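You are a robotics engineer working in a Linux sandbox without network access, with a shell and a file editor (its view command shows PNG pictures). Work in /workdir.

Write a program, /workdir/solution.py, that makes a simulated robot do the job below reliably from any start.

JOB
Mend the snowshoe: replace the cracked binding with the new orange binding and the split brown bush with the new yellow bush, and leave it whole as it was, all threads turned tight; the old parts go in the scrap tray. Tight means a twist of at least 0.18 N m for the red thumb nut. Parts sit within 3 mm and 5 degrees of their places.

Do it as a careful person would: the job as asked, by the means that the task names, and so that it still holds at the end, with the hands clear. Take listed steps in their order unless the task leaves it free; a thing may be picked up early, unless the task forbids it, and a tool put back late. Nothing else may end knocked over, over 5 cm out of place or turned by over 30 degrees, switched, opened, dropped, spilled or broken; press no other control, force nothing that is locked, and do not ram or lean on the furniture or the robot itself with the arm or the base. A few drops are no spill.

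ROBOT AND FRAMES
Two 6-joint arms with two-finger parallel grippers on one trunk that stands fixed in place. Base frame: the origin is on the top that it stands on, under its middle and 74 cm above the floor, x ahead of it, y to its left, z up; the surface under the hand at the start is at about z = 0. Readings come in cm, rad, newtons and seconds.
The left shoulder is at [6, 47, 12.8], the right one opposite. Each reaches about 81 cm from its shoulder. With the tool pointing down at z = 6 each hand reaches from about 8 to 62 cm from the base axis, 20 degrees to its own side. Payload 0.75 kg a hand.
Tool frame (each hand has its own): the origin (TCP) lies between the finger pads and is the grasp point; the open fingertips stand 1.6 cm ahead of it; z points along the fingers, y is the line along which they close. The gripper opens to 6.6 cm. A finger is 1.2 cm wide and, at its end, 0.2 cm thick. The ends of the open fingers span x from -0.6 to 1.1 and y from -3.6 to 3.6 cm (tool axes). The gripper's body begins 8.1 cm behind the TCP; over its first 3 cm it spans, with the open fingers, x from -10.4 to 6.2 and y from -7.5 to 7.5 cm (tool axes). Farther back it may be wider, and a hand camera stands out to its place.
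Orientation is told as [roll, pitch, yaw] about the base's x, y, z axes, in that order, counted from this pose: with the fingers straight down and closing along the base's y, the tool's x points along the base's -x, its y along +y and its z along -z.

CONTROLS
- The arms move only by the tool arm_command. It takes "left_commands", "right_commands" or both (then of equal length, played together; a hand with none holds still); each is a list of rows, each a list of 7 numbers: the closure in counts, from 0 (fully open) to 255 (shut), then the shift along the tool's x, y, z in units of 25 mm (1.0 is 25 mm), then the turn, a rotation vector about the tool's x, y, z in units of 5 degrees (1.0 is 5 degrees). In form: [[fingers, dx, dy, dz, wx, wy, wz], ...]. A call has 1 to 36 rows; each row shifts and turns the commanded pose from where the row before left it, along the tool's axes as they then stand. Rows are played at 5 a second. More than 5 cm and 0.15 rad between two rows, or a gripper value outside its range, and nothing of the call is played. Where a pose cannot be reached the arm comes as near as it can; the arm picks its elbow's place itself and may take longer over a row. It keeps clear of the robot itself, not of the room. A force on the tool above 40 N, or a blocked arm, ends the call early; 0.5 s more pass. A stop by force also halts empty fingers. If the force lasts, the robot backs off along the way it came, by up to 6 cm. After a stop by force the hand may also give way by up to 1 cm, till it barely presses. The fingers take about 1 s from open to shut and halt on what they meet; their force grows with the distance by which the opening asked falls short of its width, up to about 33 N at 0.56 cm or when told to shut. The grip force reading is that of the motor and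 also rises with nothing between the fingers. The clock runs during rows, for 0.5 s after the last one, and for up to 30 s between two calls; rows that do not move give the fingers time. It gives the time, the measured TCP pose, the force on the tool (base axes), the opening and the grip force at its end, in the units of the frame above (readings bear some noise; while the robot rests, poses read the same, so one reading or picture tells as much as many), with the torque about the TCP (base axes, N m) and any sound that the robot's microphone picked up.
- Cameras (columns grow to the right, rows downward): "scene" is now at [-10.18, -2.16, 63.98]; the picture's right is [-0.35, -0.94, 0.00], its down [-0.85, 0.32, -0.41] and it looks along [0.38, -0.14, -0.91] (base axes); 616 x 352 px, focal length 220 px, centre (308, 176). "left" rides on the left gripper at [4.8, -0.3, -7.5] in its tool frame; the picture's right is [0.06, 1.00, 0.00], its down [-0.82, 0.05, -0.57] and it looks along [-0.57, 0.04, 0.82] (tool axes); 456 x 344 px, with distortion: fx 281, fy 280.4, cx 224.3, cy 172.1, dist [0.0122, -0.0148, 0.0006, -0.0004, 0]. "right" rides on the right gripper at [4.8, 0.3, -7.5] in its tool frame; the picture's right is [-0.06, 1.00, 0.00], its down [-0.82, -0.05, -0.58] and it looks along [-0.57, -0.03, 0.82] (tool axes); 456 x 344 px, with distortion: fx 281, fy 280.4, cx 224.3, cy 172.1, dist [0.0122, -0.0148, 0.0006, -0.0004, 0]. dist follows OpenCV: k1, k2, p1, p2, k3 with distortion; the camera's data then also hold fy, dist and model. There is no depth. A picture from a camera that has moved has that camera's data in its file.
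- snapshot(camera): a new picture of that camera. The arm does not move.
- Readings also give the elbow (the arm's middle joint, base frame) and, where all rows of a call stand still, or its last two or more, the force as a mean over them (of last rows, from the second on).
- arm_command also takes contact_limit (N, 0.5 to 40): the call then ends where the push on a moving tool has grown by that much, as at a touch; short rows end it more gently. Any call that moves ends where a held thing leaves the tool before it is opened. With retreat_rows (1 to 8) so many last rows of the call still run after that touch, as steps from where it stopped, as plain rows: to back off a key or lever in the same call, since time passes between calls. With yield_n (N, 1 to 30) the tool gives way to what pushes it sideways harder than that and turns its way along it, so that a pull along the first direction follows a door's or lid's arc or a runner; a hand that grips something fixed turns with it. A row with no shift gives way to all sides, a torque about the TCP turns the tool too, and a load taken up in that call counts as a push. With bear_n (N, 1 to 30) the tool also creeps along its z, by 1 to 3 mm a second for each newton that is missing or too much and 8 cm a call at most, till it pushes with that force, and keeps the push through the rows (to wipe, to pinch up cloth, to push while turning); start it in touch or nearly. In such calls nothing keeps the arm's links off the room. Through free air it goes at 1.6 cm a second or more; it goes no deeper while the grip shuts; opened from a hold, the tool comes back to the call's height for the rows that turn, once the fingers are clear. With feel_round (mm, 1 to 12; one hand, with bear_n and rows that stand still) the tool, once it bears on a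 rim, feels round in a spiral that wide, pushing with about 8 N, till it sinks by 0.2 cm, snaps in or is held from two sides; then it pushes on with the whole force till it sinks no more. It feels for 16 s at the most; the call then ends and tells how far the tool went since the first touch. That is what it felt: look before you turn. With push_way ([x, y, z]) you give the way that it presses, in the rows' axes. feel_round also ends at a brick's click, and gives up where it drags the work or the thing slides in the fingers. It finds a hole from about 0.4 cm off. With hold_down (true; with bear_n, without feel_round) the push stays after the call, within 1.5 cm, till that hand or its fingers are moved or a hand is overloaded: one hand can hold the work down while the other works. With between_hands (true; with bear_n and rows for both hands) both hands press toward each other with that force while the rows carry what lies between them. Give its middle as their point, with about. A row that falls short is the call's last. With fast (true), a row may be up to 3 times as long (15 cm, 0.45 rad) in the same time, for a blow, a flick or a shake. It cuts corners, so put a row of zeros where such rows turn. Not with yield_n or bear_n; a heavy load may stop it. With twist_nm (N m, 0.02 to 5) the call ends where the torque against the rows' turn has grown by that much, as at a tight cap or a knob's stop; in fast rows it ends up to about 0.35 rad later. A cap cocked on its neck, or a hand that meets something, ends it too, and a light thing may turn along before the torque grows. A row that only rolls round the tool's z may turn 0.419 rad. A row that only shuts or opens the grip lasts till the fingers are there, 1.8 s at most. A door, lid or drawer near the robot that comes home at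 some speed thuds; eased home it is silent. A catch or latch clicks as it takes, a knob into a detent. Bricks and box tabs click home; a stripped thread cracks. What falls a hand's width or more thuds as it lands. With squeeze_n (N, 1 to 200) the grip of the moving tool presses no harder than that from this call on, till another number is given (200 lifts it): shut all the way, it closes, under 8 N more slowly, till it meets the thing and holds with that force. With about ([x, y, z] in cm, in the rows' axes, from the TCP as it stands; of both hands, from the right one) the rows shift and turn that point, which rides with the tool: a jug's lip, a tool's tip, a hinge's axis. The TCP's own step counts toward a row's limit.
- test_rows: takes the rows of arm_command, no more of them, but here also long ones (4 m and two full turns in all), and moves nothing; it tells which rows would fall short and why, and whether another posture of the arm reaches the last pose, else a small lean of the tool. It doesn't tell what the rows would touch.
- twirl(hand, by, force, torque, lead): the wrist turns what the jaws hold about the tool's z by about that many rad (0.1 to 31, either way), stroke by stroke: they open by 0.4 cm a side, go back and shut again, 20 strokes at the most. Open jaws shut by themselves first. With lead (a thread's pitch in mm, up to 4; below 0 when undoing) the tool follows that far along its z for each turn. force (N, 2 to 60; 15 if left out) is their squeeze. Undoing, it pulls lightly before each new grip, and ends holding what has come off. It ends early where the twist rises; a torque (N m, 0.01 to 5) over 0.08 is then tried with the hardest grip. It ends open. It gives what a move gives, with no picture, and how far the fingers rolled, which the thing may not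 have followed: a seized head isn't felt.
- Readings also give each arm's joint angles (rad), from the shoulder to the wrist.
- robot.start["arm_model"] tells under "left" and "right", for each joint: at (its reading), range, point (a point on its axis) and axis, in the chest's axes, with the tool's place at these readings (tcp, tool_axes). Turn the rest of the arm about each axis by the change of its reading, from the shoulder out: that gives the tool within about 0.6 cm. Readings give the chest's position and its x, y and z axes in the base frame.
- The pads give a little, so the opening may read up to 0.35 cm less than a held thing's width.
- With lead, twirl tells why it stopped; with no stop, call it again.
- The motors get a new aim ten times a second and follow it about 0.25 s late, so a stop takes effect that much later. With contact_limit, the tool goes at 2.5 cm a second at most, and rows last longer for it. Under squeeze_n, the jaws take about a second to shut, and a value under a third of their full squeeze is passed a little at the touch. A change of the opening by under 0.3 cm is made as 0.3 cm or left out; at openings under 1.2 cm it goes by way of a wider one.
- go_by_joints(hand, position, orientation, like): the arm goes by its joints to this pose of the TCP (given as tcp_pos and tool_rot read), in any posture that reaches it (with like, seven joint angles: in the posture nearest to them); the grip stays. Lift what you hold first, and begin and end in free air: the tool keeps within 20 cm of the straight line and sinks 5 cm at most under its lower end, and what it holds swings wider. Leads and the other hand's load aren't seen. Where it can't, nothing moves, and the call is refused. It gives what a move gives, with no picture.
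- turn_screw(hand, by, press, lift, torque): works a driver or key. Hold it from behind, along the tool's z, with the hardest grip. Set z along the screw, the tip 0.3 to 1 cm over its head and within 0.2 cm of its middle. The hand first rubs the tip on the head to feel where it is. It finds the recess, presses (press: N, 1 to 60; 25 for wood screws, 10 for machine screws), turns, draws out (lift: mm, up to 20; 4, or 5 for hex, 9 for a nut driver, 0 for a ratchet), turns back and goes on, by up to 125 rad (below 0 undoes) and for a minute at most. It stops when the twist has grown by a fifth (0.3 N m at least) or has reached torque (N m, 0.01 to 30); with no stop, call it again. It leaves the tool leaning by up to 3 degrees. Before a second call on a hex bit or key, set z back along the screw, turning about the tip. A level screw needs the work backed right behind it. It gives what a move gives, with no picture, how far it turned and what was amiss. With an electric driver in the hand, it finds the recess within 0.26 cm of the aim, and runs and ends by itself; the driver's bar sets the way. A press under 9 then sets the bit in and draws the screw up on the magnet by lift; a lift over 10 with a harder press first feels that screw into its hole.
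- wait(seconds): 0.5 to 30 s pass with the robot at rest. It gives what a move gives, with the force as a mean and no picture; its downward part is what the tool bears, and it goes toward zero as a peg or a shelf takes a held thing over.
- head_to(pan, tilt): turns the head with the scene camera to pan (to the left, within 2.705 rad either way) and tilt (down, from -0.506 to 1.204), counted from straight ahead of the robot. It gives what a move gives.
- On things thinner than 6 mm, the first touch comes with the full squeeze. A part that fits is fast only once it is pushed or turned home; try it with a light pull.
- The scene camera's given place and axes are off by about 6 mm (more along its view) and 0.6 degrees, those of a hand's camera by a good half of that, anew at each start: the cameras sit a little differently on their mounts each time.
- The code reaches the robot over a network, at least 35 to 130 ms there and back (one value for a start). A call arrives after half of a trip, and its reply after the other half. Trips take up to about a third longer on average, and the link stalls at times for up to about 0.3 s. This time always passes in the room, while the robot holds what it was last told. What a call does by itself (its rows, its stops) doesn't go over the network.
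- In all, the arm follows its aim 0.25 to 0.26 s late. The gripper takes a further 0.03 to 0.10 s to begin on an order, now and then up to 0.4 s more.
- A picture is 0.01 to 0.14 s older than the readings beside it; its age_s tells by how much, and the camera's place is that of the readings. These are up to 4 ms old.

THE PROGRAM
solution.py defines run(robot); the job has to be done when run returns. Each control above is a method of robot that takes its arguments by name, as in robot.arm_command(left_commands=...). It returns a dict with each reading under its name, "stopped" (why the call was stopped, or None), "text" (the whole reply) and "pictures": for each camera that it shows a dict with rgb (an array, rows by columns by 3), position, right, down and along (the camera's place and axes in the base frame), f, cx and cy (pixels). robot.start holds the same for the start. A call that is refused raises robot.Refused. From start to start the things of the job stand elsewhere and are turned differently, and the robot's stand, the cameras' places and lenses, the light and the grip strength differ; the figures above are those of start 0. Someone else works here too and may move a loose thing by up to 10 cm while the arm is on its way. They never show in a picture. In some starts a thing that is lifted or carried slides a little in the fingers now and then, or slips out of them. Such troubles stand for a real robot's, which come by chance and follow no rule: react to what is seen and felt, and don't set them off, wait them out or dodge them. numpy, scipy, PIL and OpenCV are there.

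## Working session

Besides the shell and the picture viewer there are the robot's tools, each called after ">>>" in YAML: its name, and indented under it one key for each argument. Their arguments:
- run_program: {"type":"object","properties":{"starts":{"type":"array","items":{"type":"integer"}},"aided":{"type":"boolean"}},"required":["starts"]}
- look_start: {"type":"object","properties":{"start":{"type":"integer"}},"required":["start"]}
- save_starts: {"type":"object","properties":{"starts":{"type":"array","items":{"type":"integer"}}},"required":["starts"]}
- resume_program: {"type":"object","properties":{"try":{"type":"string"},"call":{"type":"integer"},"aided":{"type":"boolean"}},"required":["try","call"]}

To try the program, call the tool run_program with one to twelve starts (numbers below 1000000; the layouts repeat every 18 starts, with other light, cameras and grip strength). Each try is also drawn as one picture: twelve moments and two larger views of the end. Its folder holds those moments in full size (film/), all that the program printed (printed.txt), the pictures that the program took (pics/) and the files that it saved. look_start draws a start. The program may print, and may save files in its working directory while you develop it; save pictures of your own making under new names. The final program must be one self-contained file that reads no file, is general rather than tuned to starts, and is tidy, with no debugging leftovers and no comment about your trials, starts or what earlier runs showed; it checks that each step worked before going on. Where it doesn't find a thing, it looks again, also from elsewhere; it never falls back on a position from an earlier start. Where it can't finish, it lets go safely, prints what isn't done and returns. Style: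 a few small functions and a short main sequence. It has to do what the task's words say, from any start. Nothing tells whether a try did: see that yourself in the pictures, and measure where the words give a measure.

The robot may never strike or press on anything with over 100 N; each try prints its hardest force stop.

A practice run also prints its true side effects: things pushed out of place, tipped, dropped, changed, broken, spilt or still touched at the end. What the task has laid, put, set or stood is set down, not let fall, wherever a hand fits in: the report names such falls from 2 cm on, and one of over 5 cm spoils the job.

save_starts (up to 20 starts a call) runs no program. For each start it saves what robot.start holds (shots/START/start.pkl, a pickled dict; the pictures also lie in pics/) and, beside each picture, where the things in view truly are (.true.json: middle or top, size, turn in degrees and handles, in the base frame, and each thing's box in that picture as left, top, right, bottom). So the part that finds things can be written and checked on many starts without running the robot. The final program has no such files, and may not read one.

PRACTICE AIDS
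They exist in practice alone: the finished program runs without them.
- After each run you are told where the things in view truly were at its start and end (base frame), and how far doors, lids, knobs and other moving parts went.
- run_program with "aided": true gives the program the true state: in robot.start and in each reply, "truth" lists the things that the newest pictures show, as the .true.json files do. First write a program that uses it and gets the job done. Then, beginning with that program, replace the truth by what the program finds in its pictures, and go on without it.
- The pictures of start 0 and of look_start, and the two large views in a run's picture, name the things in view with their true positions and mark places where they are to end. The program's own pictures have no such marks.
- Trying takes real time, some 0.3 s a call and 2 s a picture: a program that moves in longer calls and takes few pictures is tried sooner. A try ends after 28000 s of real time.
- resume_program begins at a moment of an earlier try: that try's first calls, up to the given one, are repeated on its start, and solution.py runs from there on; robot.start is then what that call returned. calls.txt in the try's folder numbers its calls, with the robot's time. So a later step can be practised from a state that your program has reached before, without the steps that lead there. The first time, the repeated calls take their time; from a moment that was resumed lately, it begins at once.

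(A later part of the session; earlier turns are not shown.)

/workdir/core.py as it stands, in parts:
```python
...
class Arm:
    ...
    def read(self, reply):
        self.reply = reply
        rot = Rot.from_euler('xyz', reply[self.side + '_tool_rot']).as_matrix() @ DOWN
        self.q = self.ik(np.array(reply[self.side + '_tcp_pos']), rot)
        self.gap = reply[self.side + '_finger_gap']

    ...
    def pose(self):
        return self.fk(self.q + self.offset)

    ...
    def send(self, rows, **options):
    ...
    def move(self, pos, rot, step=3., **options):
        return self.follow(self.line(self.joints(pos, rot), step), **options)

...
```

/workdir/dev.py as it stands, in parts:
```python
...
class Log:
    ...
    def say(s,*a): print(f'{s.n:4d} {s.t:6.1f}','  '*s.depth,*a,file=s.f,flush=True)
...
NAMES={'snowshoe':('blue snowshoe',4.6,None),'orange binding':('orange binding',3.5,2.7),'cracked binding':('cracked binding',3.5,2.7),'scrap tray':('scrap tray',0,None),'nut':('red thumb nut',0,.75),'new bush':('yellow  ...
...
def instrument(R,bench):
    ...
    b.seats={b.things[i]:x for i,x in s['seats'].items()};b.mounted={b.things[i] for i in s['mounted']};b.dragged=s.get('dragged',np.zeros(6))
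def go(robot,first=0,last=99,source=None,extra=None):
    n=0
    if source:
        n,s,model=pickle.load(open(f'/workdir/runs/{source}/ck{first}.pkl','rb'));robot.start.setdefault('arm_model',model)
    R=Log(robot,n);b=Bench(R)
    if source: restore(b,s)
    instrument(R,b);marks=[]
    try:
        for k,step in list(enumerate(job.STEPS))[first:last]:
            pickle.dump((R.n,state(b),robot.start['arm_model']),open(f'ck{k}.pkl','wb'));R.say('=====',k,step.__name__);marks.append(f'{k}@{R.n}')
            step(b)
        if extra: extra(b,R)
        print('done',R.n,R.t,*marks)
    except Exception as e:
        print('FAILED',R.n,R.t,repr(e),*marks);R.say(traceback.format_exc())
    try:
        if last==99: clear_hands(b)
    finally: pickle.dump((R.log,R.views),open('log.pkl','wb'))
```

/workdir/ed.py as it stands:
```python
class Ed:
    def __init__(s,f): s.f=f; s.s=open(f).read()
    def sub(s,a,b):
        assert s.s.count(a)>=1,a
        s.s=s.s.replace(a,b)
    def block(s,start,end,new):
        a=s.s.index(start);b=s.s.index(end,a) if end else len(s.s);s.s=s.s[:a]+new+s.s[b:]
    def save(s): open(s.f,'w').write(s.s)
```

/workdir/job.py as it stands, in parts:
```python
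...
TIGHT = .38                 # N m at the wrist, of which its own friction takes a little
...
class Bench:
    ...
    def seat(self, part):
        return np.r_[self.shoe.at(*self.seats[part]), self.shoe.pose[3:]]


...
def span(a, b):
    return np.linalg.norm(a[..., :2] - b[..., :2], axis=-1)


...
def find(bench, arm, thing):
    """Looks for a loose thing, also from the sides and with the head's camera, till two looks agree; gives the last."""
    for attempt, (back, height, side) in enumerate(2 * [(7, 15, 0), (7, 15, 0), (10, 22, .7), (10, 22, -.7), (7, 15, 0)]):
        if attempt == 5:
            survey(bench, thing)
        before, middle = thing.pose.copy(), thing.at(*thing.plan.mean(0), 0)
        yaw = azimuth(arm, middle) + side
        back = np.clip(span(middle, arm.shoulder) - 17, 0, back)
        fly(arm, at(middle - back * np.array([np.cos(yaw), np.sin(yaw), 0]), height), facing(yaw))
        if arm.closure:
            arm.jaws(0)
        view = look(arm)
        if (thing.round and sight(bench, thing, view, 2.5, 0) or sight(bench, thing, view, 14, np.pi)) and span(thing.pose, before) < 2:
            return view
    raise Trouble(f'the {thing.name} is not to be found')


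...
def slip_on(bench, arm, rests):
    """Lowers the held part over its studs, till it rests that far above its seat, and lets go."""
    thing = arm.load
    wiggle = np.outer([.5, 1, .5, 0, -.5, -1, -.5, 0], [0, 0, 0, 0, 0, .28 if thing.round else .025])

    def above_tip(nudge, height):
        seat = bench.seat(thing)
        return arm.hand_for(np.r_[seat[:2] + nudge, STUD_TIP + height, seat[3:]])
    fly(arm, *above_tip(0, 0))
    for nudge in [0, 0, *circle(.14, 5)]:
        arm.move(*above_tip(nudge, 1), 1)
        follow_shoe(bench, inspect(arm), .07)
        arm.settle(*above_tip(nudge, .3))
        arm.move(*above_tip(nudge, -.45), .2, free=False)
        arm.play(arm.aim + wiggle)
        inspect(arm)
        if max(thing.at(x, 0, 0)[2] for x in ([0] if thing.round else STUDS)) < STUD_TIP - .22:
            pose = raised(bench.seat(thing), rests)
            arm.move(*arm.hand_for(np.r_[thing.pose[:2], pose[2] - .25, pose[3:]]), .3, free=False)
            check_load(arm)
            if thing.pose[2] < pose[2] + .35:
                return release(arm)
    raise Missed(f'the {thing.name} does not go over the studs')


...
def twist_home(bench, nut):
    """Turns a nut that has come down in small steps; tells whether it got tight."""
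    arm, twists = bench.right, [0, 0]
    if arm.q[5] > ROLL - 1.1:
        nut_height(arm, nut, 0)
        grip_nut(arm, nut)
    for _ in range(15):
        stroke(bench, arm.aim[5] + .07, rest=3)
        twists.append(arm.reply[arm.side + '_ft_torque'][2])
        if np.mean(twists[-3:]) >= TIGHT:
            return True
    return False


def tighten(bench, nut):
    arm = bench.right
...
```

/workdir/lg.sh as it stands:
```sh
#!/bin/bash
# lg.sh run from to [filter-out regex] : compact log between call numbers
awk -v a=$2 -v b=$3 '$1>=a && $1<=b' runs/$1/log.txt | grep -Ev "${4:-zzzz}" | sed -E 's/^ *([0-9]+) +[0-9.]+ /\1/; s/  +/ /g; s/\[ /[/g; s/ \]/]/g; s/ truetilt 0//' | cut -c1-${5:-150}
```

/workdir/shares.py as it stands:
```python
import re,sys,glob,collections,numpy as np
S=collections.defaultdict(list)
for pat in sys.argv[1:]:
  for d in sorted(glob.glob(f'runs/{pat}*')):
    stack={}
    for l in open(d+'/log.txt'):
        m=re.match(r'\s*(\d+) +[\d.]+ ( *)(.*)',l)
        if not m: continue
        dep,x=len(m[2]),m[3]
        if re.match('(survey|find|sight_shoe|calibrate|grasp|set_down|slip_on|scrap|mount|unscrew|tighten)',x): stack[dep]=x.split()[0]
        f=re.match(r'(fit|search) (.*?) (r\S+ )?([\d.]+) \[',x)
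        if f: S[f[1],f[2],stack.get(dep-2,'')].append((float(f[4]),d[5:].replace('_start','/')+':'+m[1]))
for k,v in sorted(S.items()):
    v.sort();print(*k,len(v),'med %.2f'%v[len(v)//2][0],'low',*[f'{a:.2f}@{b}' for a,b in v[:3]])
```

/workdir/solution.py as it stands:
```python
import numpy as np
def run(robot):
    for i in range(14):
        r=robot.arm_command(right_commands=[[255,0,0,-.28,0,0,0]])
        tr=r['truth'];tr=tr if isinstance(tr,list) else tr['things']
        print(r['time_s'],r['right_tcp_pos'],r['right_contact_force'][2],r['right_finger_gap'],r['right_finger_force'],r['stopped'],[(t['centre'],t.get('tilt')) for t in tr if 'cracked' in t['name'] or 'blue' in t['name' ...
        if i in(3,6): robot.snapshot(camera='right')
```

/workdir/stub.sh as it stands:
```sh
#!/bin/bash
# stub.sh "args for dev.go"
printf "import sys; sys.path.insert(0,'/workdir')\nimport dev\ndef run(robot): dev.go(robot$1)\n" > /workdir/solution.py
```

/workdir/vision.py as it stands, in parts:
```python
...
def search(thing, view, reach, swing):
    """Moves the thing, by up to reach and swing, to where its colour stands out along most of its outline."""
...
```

>>> resume_program:
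  try: "023_start16"
  call: 271
  aided: true

```text
start 16: the program ran to its end; ended at 523 s after 16 calls; force stops 0; side effects: none; picture: runs/024_start16/film.png
truly, at the start (base frame, cm): orange binding middle [34.2, -46.2, 2.7], turned 66.0 degrees; yellow bush middle [42.8, -14.5, 3.1], turned -90.0 degrees; new yellow bush middle [19.2, -35.4, 0.6], turned 154.0 degrees; red thumb nut middle [42.8, -14.5, 4.4], turned -90.0 degrees; red thumb nut middle [31.2, -14.5, 4.4], turned -90.0 degrees; cracked binding middle [37.0, -11.0, 4.7], turned -90.0 degrees; scrap tray top [24.5, 26.0, 0.4], turned -89.0 degrees; scrap tray middle [24.5, 26.0, 1.8], turned -89.0 degrees; blue snowshoe middle [37.0, -9.9, 2.5], turned -90.0 degrees
truly, at the end (base frame, cm): orange binding middle [34.2, -46.2, 2.7], turned 66.0 degrees; yellow bush middle [25.9, -29.9, 0.6], turned -89.0 degrees; new yellow bush middle [19.2, -35.4, 0.6], turned 154.0 degrees; red thumb nut middle [15.9, -24.5, 0.8], turned 25.0 degrees; red thumb nut middle [22.1, -24.6, 0.8], turned 36.0 degrees; cracked binding middle [37.3, -11.3, 4.7], turned -89.0 degrees; split brown bush middle [30.2, 20.1, 1.0], turned 170.0 degrees; scrap tray top [24.5, 26.0, 0.4], turned -89.0 degrees; blue snowshoe middle [37.3, -10.2, 2.5], turned -89.0 degrees; snowshoe leaflet middle [65.9, -7.6, 13.3], turned -87.0 degrees; scrap tray middle [24.5, 26.0, 1.8], turned -89.0 degrees
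512.3 [37.42, -9.36, 8.06] -8.5 1.7 33.0 None [([37.4, -11.2, 4.8], 0), ([37.4, -10.0, 2.5], 0)]
513.1 [37.37, -9.4, 8.41] -8.9 1.7 32.6 None [([37.3, -11.3, 5.1], 1), ([37.4, -10.1, 2.5], 0)]
513.9 [37.37, -9.41, 8.89] -9.1 1.7 33.0 None [([37.3, -11.3, 5.6], 1), ([37.4, -10.1, 2.5], 0)]
514.7 [37.35, -9.48, 9.21] -11.3 1.7 33.2 None [([37.3, -11.4, 6.0], 1), ([37.3, -10.2, 2.5], 0)]
515.6 [37.42, -9.51, 10.0] -8.2 1.84 0.0 None [([37.3, -11.3, 4.7], 0), ([37.3, -10.2, 2.5], 0)]
516.7 [37.41, -9.52, 10.25] -0.1 0.0 16.9 stopped in row 1 (right hand): the held thing left the tool; the commanded pose is now the measured one [([37.3, -11.3, 4.7], 0), ([37.3, -10.2, 2.5], 0)]
517.5 [37.36, -9.6, 10.58] -6.8 0.0 17.3 None [([37.3, -11.3, 4.7], 0), ([37.3, -10.2, 2.5], 0)]
518.4 [37.31, -9.65, 10.86] -6.4 0.0 16.6 None [([37.3, -11.3, 4.7], 0), ([37.3, -10.2, 2.5], 0)]
519.2 [37.3, -9.66, 11.42] -6.9 0.0 16.7 None [([37.3, -11.3, 4.7], 0), ([37.3, -10.2, 2.5], 0)]
520.0 [37.33, -9.64, 11.94] -8.9 0.0 16.2 None [([37.3, -11.3, 4.7], 0), ([37.3, -10.2, 2.5], 0)]
520.8 [37.37, -9.6, 12.62] -7.9 0.0 16.8 None [([37.3, -11.3, 4.7], 0), ([37.3, -10.2, 2.5], 0)]
521.6 [37.37, -9.6, 13.23] -9.4 0.0 16.5 None [([37.3, -11.3, 4.7], 0), ([37.3, -10.2, 2.5], 0)]
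522.4 [37.37, -9.66, 13.77] -9.2 0.0 15.9 None [([37.3, -11.3, 4.7], 0), ([37.3, -10.2, 2.5], 0)]
523.2 [37.45, -9.6, 14.41] -8.5 0.0 16.6 None [([37.3, -11.3, 4.7], 0), ([37.3, -10.2, 2.5], 0)]
```

```bash
cd /workdir
python3 - <<'E'
from ed import Ed
e=Ed('job.py')
e.sub('''    for attempt, (back, height, side) in enumerate(''','''    if thing in bench.seats and span(thing.pose, bench.seat(thing)) < 2:
        thing.pose[2] = bench.seats[thing][2]
    for attempt, (back, height, side) in enumerate(''')
e.sub('''        arm.move(*above_tip(nudge, -.45), .2, free=False)
''','''        arm.move(*above_tip(nudge, -.45 if thing.round else -.7), .2, free=False)
''')
e.sub('''        if np.mean(twists[-3:]) >= TIGHT:
            return True
    return False
''','''        if np.mean(twists[-3:]) >= TIGHT:
            return True
        if arm.gap < nut.width - .15:
            break
    return False
''')
e.sub('''"""Turns a nut that has come down in small steps; tells whether it got tight."""''','''"""Turns a nut that has come down in small steps, while it stays between the pads; tells whether it got tight."""''')
e.save()
e=Ed('dev.py')
e.sub("def go(robot,first=0,last=99,source=None,extra=None):",'''def injector(R,mode,seed):
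    """Practice only: lets each part go once on its way from its seat and once on its way back."""
    rng=np.random.default_rng(seed);done=set();send=Arm.send
    def faulty(a,rows,**o):
        t=a.load;rows=np.array(rows)
        if t and a.closure==255:
            lift=rows[:,2].sum()<-1.2 and np.linalg.norm(rows[:,:2].sum(0))<1;carry=np.linalg.norm(rows[:,:2].sum(0))>3
            key=(id(t),R.step)
            if key not in done and (lift if mode=='lift' else carry) and rng.random()<(1 if mode=='lift' else .5):
                done.add(key);k=int(rng.integers(4,7)) if mode=='lift' else int(rng.uniform(.2,1)*len(rows))
                R.say('INJECT',t.name,k,len(rows));slack=int(255*(1-(a.gap+.75)/6.6))
                batch=[[slack if k<=i<k+3 else 255,*map(float,r)] for i,r in enumerate([*rows[:30],*np.zeros((5,6))])]
                reply=R.arm_command(**{a.side+'_commands':batch})
                for x in(a,a.other):
                    x.read(reply)
                    if reply['stopped'] or len(rows)>30: x.aim=x.q.copy()
                tr=[x for x in R.truth if NAMES[t.name][0] in x['name']];R.say('LANDED',*[(x['centre'],x.get('tilt')) for x in tr])
                return False
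        return send(a,rows,**o)
    Arm.send=faulty
def go(robot,first=0,last=99,source=None,extra=None,inject=None):''')
e.sub("    instrument(R,b);marks=[]\n","    instrument(R,b);marks=[]\n    if inject: injector(R,inject,int(100*abs(robot.start['left_tcp_pos'][0])))\n")
e.sub("            step(b)","            R.step=k;step(b)")
e.save()
E
./stub.sh ",inject='lift'"; cat solution.py; python3 -c "import dev"; python3 shares.py 023 | tail -20
```

```text
import sys; sys.path.insert(0,'/workdir')
import dev
def run(robot): dev.go(robot,inject='lift')
fit snowshoe sight_shoe 233 med 0.27 low 0.22@023/11:202 0.22@023/12:129 0.22@023/12:208
fit snowshoe slip_on 58 med 0.10 low 0.03@023/14:338 0.03@023/14:357 0.03@023/14:363
fit sound bush find 10 med 0.91 low 0.82@023/11:369 0.82@023/12:378 0.87@023/19:357
fit sound bush grasp 20 med 0.91 low 0.80@023/13:207 0.84@023/12:212 0.84@023/15:213
fit sound bush mount 10 med 0.62 low 0.58@023/7:411 0.60@023/13:389 0.62@023/11:390
fit sound bush slip_on 20 med 0.56 low 0.51@023/16:400 0.51@023/19:372 0.51@023/7:405
fit split bush find 10 med 0.98 low 0.58@023/11:244 0.93@023/15:248 0.96@023/13:243
fit split bush grasp 20 med 0.91 low 0.42@023/7:242 0.60@023/8:215 0.67@023/13:227
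search cracked binding find 11 med 0.93 low 0.58@023/16:276 0.89@023/12:287 0.89@023/13:283
search new bush find 29 med 1.00 low 0.20@023/15:37 0.20@023/15:39 0.21@023/15:43
search new bush survey 10 med 1.00 low 0.46@023/15:4 0.73@023/11:4 0.94@023/19:4
search nut find 20 med 1.00 low 1.00@023/11:397 1.00@023/11:486 1.00@023/12:408
search orange binding find 20 med 0.88 low 0.81@023/8:299 0.82@023/12:315 0.82@023/12:39
search orange binding survey 10 med 0.92 low 0.85@023/7:4 0.86@023/19:4 0.87@023/16:4
search scrap tray find 41 med 0.59 low 0.48@023/16:239 0.55@023/14:255 0.55@023/7:256
search scrap tray survey 10 med 1.00 low 0.75@023/11:4 0.94@023/28:4 1.00@023/12:4
search snowshoe calibrate 130 med 0.49 low 0.17@023/11:16 0.18@023/12:16 0.19@023/14:16
search snowshoe survey 10 med 0.92 low 0.60@023/11:4 0.88@023/14:4 0.89@023/13:4
search sound bush find 10 med 1.00 low 1.00@023/11:369 1.00@023/12:378 1.00@023/13:368
search split bush find 10 med 1.00 low 0.79@023/11:244 0.94@023/15:248 0.99@023/19:232
```

```bash
cd /workdir && python3 shares.py 023 | head -16; ./lg.sh 023_start15 3 4 ; ./lg.sh 023_start15 35 47 | cut -c1-130; python3 - <<'E'
import re,glob
out=[]
for d in sorted(glob.glob('runs/023_*')):
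    cur=None;o=[]
    for l in open(d+'/log.txt'):
        m=re.search(r'grasp (\w)\w+ (.*)',l)
        if m: cur=m[1]+':'+m[2][:3]
        m=re.search(r' shut .*gap=(\S+)',l)
        if m and cur: o.append(cur+m[1]);cur=None
    print(d[9:],*[x for x in o if 'nut' not in x])
E
```

```text
fit cracked binding find 11 med 0.48 low 0.38@023/16:276 0.42@023/8:272 0.43@023/28:298
fit cracked binding grasp 24 med 0.21 low 0.13@023/8:256 0.16@023/14:282 0.17@023/7:46
fit new bush find 22 med 0.87 low 0.78@023/13:37 0.80@023/13:340 0.80@023/19:37
fit new bush grasp 10 med 0.96 low 0.82@023/19:333 0.84@023/11:345 0.89@023/8:331
fit new bush mount 10 med 0.67 low 0.60@023/19:350 0.64@023/12:371 0.64@023/16:376
fit new bush slip_on 20 med 0.67 low 0.53@023/19:340 0.58@023/11:356 0.58@023/19:344
fit nut find 20 med 1.00 low 0.98@023/14:447 0.98@023/14:545 0.98@023/19:486
fit nut grasp 40 med 0.98 low 0.89@023/11:108 0.93@023/13:188 0.96@023/12:193
fit nut mount 20 med 0.93 low 0.82@023/16:522 0.84@023/19:509 0.87@023/28:530
fit nut slip_on 42 med 0.76 low 0.60@023/7:433 0.69@023/19:402 0.71@023/14:562
fit nut tighten 161 med 0.91 low 0.73@023/14:610 0.76@023/14:618 0.78@023/12:487
fit nut unscrew 180 med 0.93 low 0.82@023/12:66 0.82@023/28:75 0.82@023/8:58
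fit orange binding find 20 med 0.62 low 0.51@023/12:39 0.52@023/12:315 0.55@023/15:317
fit orange binding grasp 13 med 0.32 low 0.27@023/14:331 0.28@023/28:614 0.30@023/12:319
fit orange binding mount 10 med 0.39 low 0.31@023/7:354 0.32@023/15:339 0.34@023/14:382
fit orange binding slip_on 34 med 0.28 low 0.21@023/14:357 0.21@023/14:369 0.22@023/14:338
4 search snowshoe r25 0.89 [37.46 -8.94 -0.]
4 search scrap tray r30 1.00 [32.45 30.23 0.01]
4 search orange binding r35 0.91 [32.15 -39.99 -1.96]
4 search new bush r35 0.46 [14.98 -18.02 0.]
4 calibrate
35 fit snowshoe 0.29 [37.91 -9.66 -0.01] [0. 0. -0.6] err [9.1 -1.6 -0.1]
35 find right new bush
36 mv r [20.51 -30.22 14.93] tilt[-0.1 -0.1] q5=0.01 e=[-2 -20 7 2 5 -3] Fz=0.9 Tz=0.0 gap=6.59 miss [0.8 0.8 -0.7]
37 search new bush r2.5 0.20 [27.39 -22.97 0.]
37 search new bush r14 0.50 [15.15 -19.08 0.]
38 mv r [20.4 -30.35 15.01] tilt[-0.1 -0.1] q5=0.01 e=[2 -17 6 2 3 -2] Fz=0.5 Tz=0.01 gap=6.59 miss [-0.2 -0.5 0.1]
39 search new bush r2.5 0.20 [27.22 -23. 0.]
39 search new bush r14 0.45 [15.15 -19.08 0.]
40 mv r [24.85 -35.18 21.96] tilt[0. 0.2] q5=-0.99 e=[2 4 -13 0 5 1] Fz=-6.0 Tz=-0.02 gap=6.59 miss [-0.3 -1.8 -0.4]
41 search new bush r2.5 0.26 [28.46 -22.82 0.]
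41 search new bush r14 0.26 [28.43 -22.81 0.]
42 mv r [15.19 -26.64 22.19] tilt[0.3 0.1] q5=1.01 e=[2 3 -9 -1 3 2] Fz=-5.5 Tz=0.04 gap=6.59 miss [0.6 -0.6 1.9]
43 search new bush r2.5 0.21 [25.35 -23.39 0.]
43 search new bush r14 0.95 [15.52 -18.46 0.]
43 fit new bush 0.89 [15.32 -18.81 0.06] [0. 0. 0.] err [8.2 0.9 0.6]
44 mv r [13.02 -25.44 14.81] tilt[-0.1 -0.2] q5=0.02 e=[0 0 4 2 -2 -4] Fz=4.8 Tz=-0.05 gap=6.59 miss [-1. 0.2 -1.9]
45 search new bush r2.5 0.95 [15.44 -18.4 0.]
45 fit new bush 0.91 [15.32 -18.67 0.] [0. 0. 0.] err [8.2 2.3 0.]
45 find right orange binding
46 mv r [27.52 -42.29 14.87] tilt[-0.3 0.1] q5=0.02 e=[-5 -17 3 0 4 -6] Fz=1.7 Tz=0.01 gap=6.59 miss [-2.2 1.5 -1.3]
47 search orange binding r14 0.90 [32.02 -41.59 -1.94]
47 fit orange binding 0.64 [32.22 -41.34 -0.05] [0. 0. -111.4] err [3.9 -3. -0.5]
47 ===== 1 take_off_nuts
47 unscrew nut
47 pin_shoe
start11 r:sou2.08 r:spl2.08 l:spl2.05 r:cra1.7 l:cra1.7 r:ora1.7 r:new2.02 r:sou2.08
start12 r:sou2.07 r:spl2.07 l:spl2.07 r:cra1.72 l:cra1.72 r:ora1.72 r:new2.03 r:sou2.07
start13 r:sou2.09 r:spl2.09 l:spl2.07 r:cra1.71 l:cra1.71 r:ora1.71 r:new2.0 r:sou2.04
start14 l:cra1.7 r:sou2.07 r:spl2.07 l:spl2.07 r:cra1.7 l:cra1.7 r:ora1.7 r:new2.0 r:sou2.07 l:ora1.56
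start15 r:sou2.08 r:spl2.08 l:spl2.06 r:cra1.71 l:cra1.71 r:ora1.71 r:new2.02 r:sou2.06
start16 r:sou2.07 r:spl2.07 l:spl2.07 r:cra1.7 r:cra1.7 l:cra1.7 r:ora1.7 r:new1.97 r:sou2.07
start19 r:sou2.08 r:spl2.08 l:spl2.06 r:cra1.71 l:cra1.71 r:ora1.71 r:new2.02 r:sou2.06
start28 l:cra1.7 r:sou2.09 r:spl2.09 l:spl2.06 r:cra1.7 l:cra1.7 r:ora1.7 r:new2.06 r:sou2.06 l:ora1.7
start7 l:cra1.72 r:sou2.08 r:spl2.08 l:spl2.06 r:cra1.72 l:cra1.72 r:ora1.72 r:new2.0 r:sou2.04 l:ora1.72
start8 r:sou2.07 r:spl2.07 l:spl2.07 r:cra1.72 l:cra1.72 r:ora1.72 r:new2.04 r:sou2.07
```

```bash
cd /workdir && ls && wc -l core.py vision.py job.py dev.py && cat solution.py
```

```text
__pycache__
a.png
a1.py
a2.py
a3.py
a4.py
a5.py
a6.py
an.py
an20.py
an21.py
bias.py
cal17.pkl
cal_geo.pkl
checktest.py
closetest.py
comp.pkl
core.py
core_v1.py
core_v2.py
dev.py
devtools.py
e5.py
ed.py
events.py
exp.py
f1.py
f2.py
f3.py
f4.py
f5.py
g1.py
g2.py
g3.py
g4.py
geo.py
geo2.py
geo3.py
integ.py
job.py
job_v1.py
job_v2.py
last.sh
lg.sh
lv.py
montage.py
pics
plot.py
runs
shares.py
shoetest.py
shoetest2.py
shoetest3.py
shots
solution.py
start0
stub.sh
summ.py
sysid.py
t1.py
t2.py
t3.py
t4.py
t5.py
t6.py
t7.py
tmp.png
track.py
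tw.py
v
views.pkl
views2.pkl
vision.py
vision_v2.py
vt.py
  175 core.py
  250 vision.py
  591 job.py
   98 dev.py
 1114 total
import sys; sys.path.insert(0,'/workdir')
import dev
def run(robot): dev.go(robot,inject='lift')
```

```bash
cd /workdir && cat core.py
```

```text
import numpy as np
from scipy.spatial.transform import Rotation as Rot

DOWN = np.diag([-1., 1, -1])
LINK_TO_TOOL = np.array([[0., 0, 1], [0, 1, 0], [-1, 0, 0]])
UP = np.array([0., 0, 1])


def turn(vector):
    return Rot.from_rotvec(vector).as_matrix()


def turn_of(matrix):
    return Rot.from_matrix(matrix).as_rotvec()


def facing(yaw, pitch=0.):
    return turn(UP * yaw) @ turn([0, pitch, 0]) @ DOWN


def placed(pose):
    """Axes and origin of poses [x, y, z, tilt about x, tilt about y, yaw]."""
    return turn(pose[..., 3:] * [1, 1, 0]) @ turn(pose[..., 3:] * UP), pose[..., :3]


def pose_of(rot, origin):
    tilt = np.cross(UP, rot[:, 2])
    tilt *= np.arccos(np.clip(rot[2, 2], -1, 1)) / (np.linalg.norm(tilt) + 1e-9)
    return np.r_[origin, tilt + UP * turn_of(turn(-tilt) @ rot)]


class Arm:
    def __init__(self, robot, side):
        self.robot, self.side = robot, side
        model = robot.start['arm_model'][side]
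        chain = np.array([model['point'][i] for i in (1, 3, 5)] + [model['tcp']])
        self.shoulder = chain[0] + np.round(robot.start['chest position'], 1)
        self.links = np.linalg.norm(np.diff(chain, axis=0), axis=1)
        self.offset, self.mount = np.zeros(6), np.zeros(6)
        self.closure, self.load, self.grasp, self.other = 0, None, None, None
        self.read(robot.start)
        self.aim = self.ik(self.fk(self.q)[0] + .45 * UP, DOWN)

    def fk(self, q):
        upper = Rot.from_euler('ZY', q[..., :2]).as_matrix()
        fore = upper @ turn(q[..., 2:3] * [0, 1, 0])
        hand = fore @ Rot.from_euler('XYX', q[..., 3:]).as_matrix()
        pos = self.shoulder + sum(l * r[..., 0] for l, r in zip(self.links, (upper, fore, hand)))
        return pos, hand @ LINK_TO_TOOL

    def ik(self, pos, rot):
        a, b, c = self.links
        x, y, z = pos - c * rot[:, 2] - self.shoulder
        bend = np.arccos(np.clip((x * x + y * y + z * z - a * a - b * b) / (2 * a * b), -1, 1))
        lift = -np.arctan2(z, np.hypot(x, y)) - np.arctan2(b * np.sin(bend), a + b * np.cos(bend))
        fore = Rot.from_euler('ZY', [np.arctan2(y, x), lift + bend]).as_matrix()
        wrist = Rot.from_matrix(fore.T @ rot @ LINK_TO_TOOL.T).as_euler('XYX')
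        return np.r_[np.arctan2(y, x), lift, bend, wrist]

    def read(self, reply):
        self.reply = reply
        rot = Rot.from_euler('xyz', reply[self.side + '_tool_rot']).as_matrix() @ DOWN
        self.q = self.ik(np.array(reply[self.side + '_tcp_pos']), rot)
        self.gap = reply[self.side + '_finger_gap']

    @property
    def pose(self):
        return self.fk(self.q + self.offset)

    def joints(self, pos, rot):
        """Readings that put the tool at a pose; beyond its reach the tool leans outward."""
        pos = np.array(pos, float)
        across = np.cross(pos - self.shoulder, UP)
        for lean in np.arange(0, .8, .004):
            q = self.ik(pos, turn(across * lean / np.linalg.norm(across)) @ rot) - self.offset
            if min(q[2], q[2] + self.offset[2]) > .3:
                break
        q[5] = (q[5] + np.pi) % (2 * np.pi) - np.pi
        return q

    def lead(self, q, way):
        """How far the command has to run ahead of joints that go a way, against their friction and their load."""
        fore = self.links[1] * np.cos(q[1] + q[2]) / 40
        whole = fore + self.links[0] * np.cos(q[1]) / 40
        return (way * np.array([2, 17 * whole, 11 * fore, 2.5, 4, 3]) - [0, 15 * whole, 3 * fore, 0, 0, 0]) / 1000

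    def send(self, rows, **options):
        for i in range(0, len(rows), 36):
            batch = [[self.closure, *map(float, row)] for row in rows[i:i + 36]]
            reply = self.robot.arm_command(**{self.side + '_commands': batch}, **options)
            stopped = reply['stopped'] or 'now the measured' in reply['text']
            for arm in (self, self.other):
                arm.read(reply)
                if stopped:
                    arm.aim = arm.q.copy()
            if stopped:
                return False
        return True

    def play(self, aims, rest=1, **options):
        pos, rot = self.fk(np.array([self.aim, *aims]))
        back = rot[:-1].transpose(0, 2, 1)
        shifts = np.einsum('nij,nj->ni', back, np.diff(pos, axis=0)) / 2.5
        turns = np.degrees(turn_of(back @ rot[1:])) / 5
        self.aim = aims[-1].copy()
        return self.send([*np.round(np.c_[shifts, turns], 7), *np.zeros((rest, 6))], **options)

    def line(self, goal, step):
        ends = self.fk(np.array([self.q, goal]) + self.offset)[0] - self.shoulder
        polar = np.c_[np.hypot(*ends.T[:2]), np.arctan2(ends[:, 1], ends[:, 0]), ends[:, 2]]
        length = np.linalg.norm(np.diff(polar, axis=0) * [1, polar[:, 0].max(), 1])
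        d = goal - self.q
        swing = abs(d[5] - d[0]) + abs(d[3]) + abs(d[1] + d[2] + d[4])
        path = [self.q]
        for f in np.linspace(0, 1, int(max(length / step, swing / .125)) + 2)[1:]:
            r, angle, z = polar[0] + f * (polar[1] - polar[0])
            pos = self.shoulder + [r * np.cos(angle), r * np.sin(angle), z]
            path.append(self.joints(pos, self.fk(self.q + f * d + self.offset)[1]))

    def follow(self, path, rest=2, free=True, **options):
        """Leads the joints along a path. In free air, where they end also tells where the command truly stands."""
        way, aims = np.zeros(6), []
        moving = np.ptp(path, axis=0) > 5e-4
        for before, after in zip(path, path[1:]):
            way = np.where(moving & (abs(after - before) > 5e-5), np.sign(after - before), way)
            aims += [np.where(way, q + self.lead(q, way), self.aim) for q in ([after] if aims else [before, after])]
        done = self.play(aims, rest, **options)
        if done and free:
            self.aim += .6 * abs(way) * (self.q - path[-1])
        return done

    def move(self, pos, rot, step=3., **options):
        return self.follow(self.line(self.joints(pos, rot), step), **options)

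    def settle(self, pos, rot, step=.4, **options):
        """Moves to a pose, and again where it lands off it."""
        for _ in range(3):
            self.move(pos, rot, step, **options)
            if self.is_at(pos):
                break

    def is_at(self, pos):
        return np.linalg.norm((self.pose[0] - pos) / [.12, .12, .25]) < 1

    def press(self, depth):
        """Aims under what the hand rests on; it pushes with some 20 N for each cm."""
        pos, rot = self.pose
        self.move(pos - depth * UP, rot, .4, free=False, rest=0)

    def relax(self):
        """Takes the strain off the joints, so that the hand neither presses nor creeps."""
        self.play([self.q + self.lead(self.q, 0)], 0)

    def roll(self, to, pace=.41, rest=1, **options):
        n = int(abs(to - self.aim[5]) / pace) + 1
        return self.play(np.linspace(self.aim, np.r_[self.aim[:5], to], n + 1)[1:], rest, **options)

    def jaws(self, closure, squeeze=200):
        self.closure = closure
        self.send(np.zeros((1, 6)), squeeze_n=squeeze)

    def hold(self, thing):
        (pos, rot), (axes, origin) = self.pose, placed(thing.pose)
        self.load, self.grasp = thing, (rot.T @ axes, (origin - pos) @ rot)

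    def load_pose(self):
        pos, rot = self.pose
        return pose_of(rot @ self.grasp[0], pos + rot @ self.grasp[1])

    def hand_for(self, pose):
        """The hand's pose that brings the held thing to a pose."""
        axes, origin = placed(pose)
        rot = axes @ self.grasp[0].T
        return origin - rot @ self.grasp[1], rot
```

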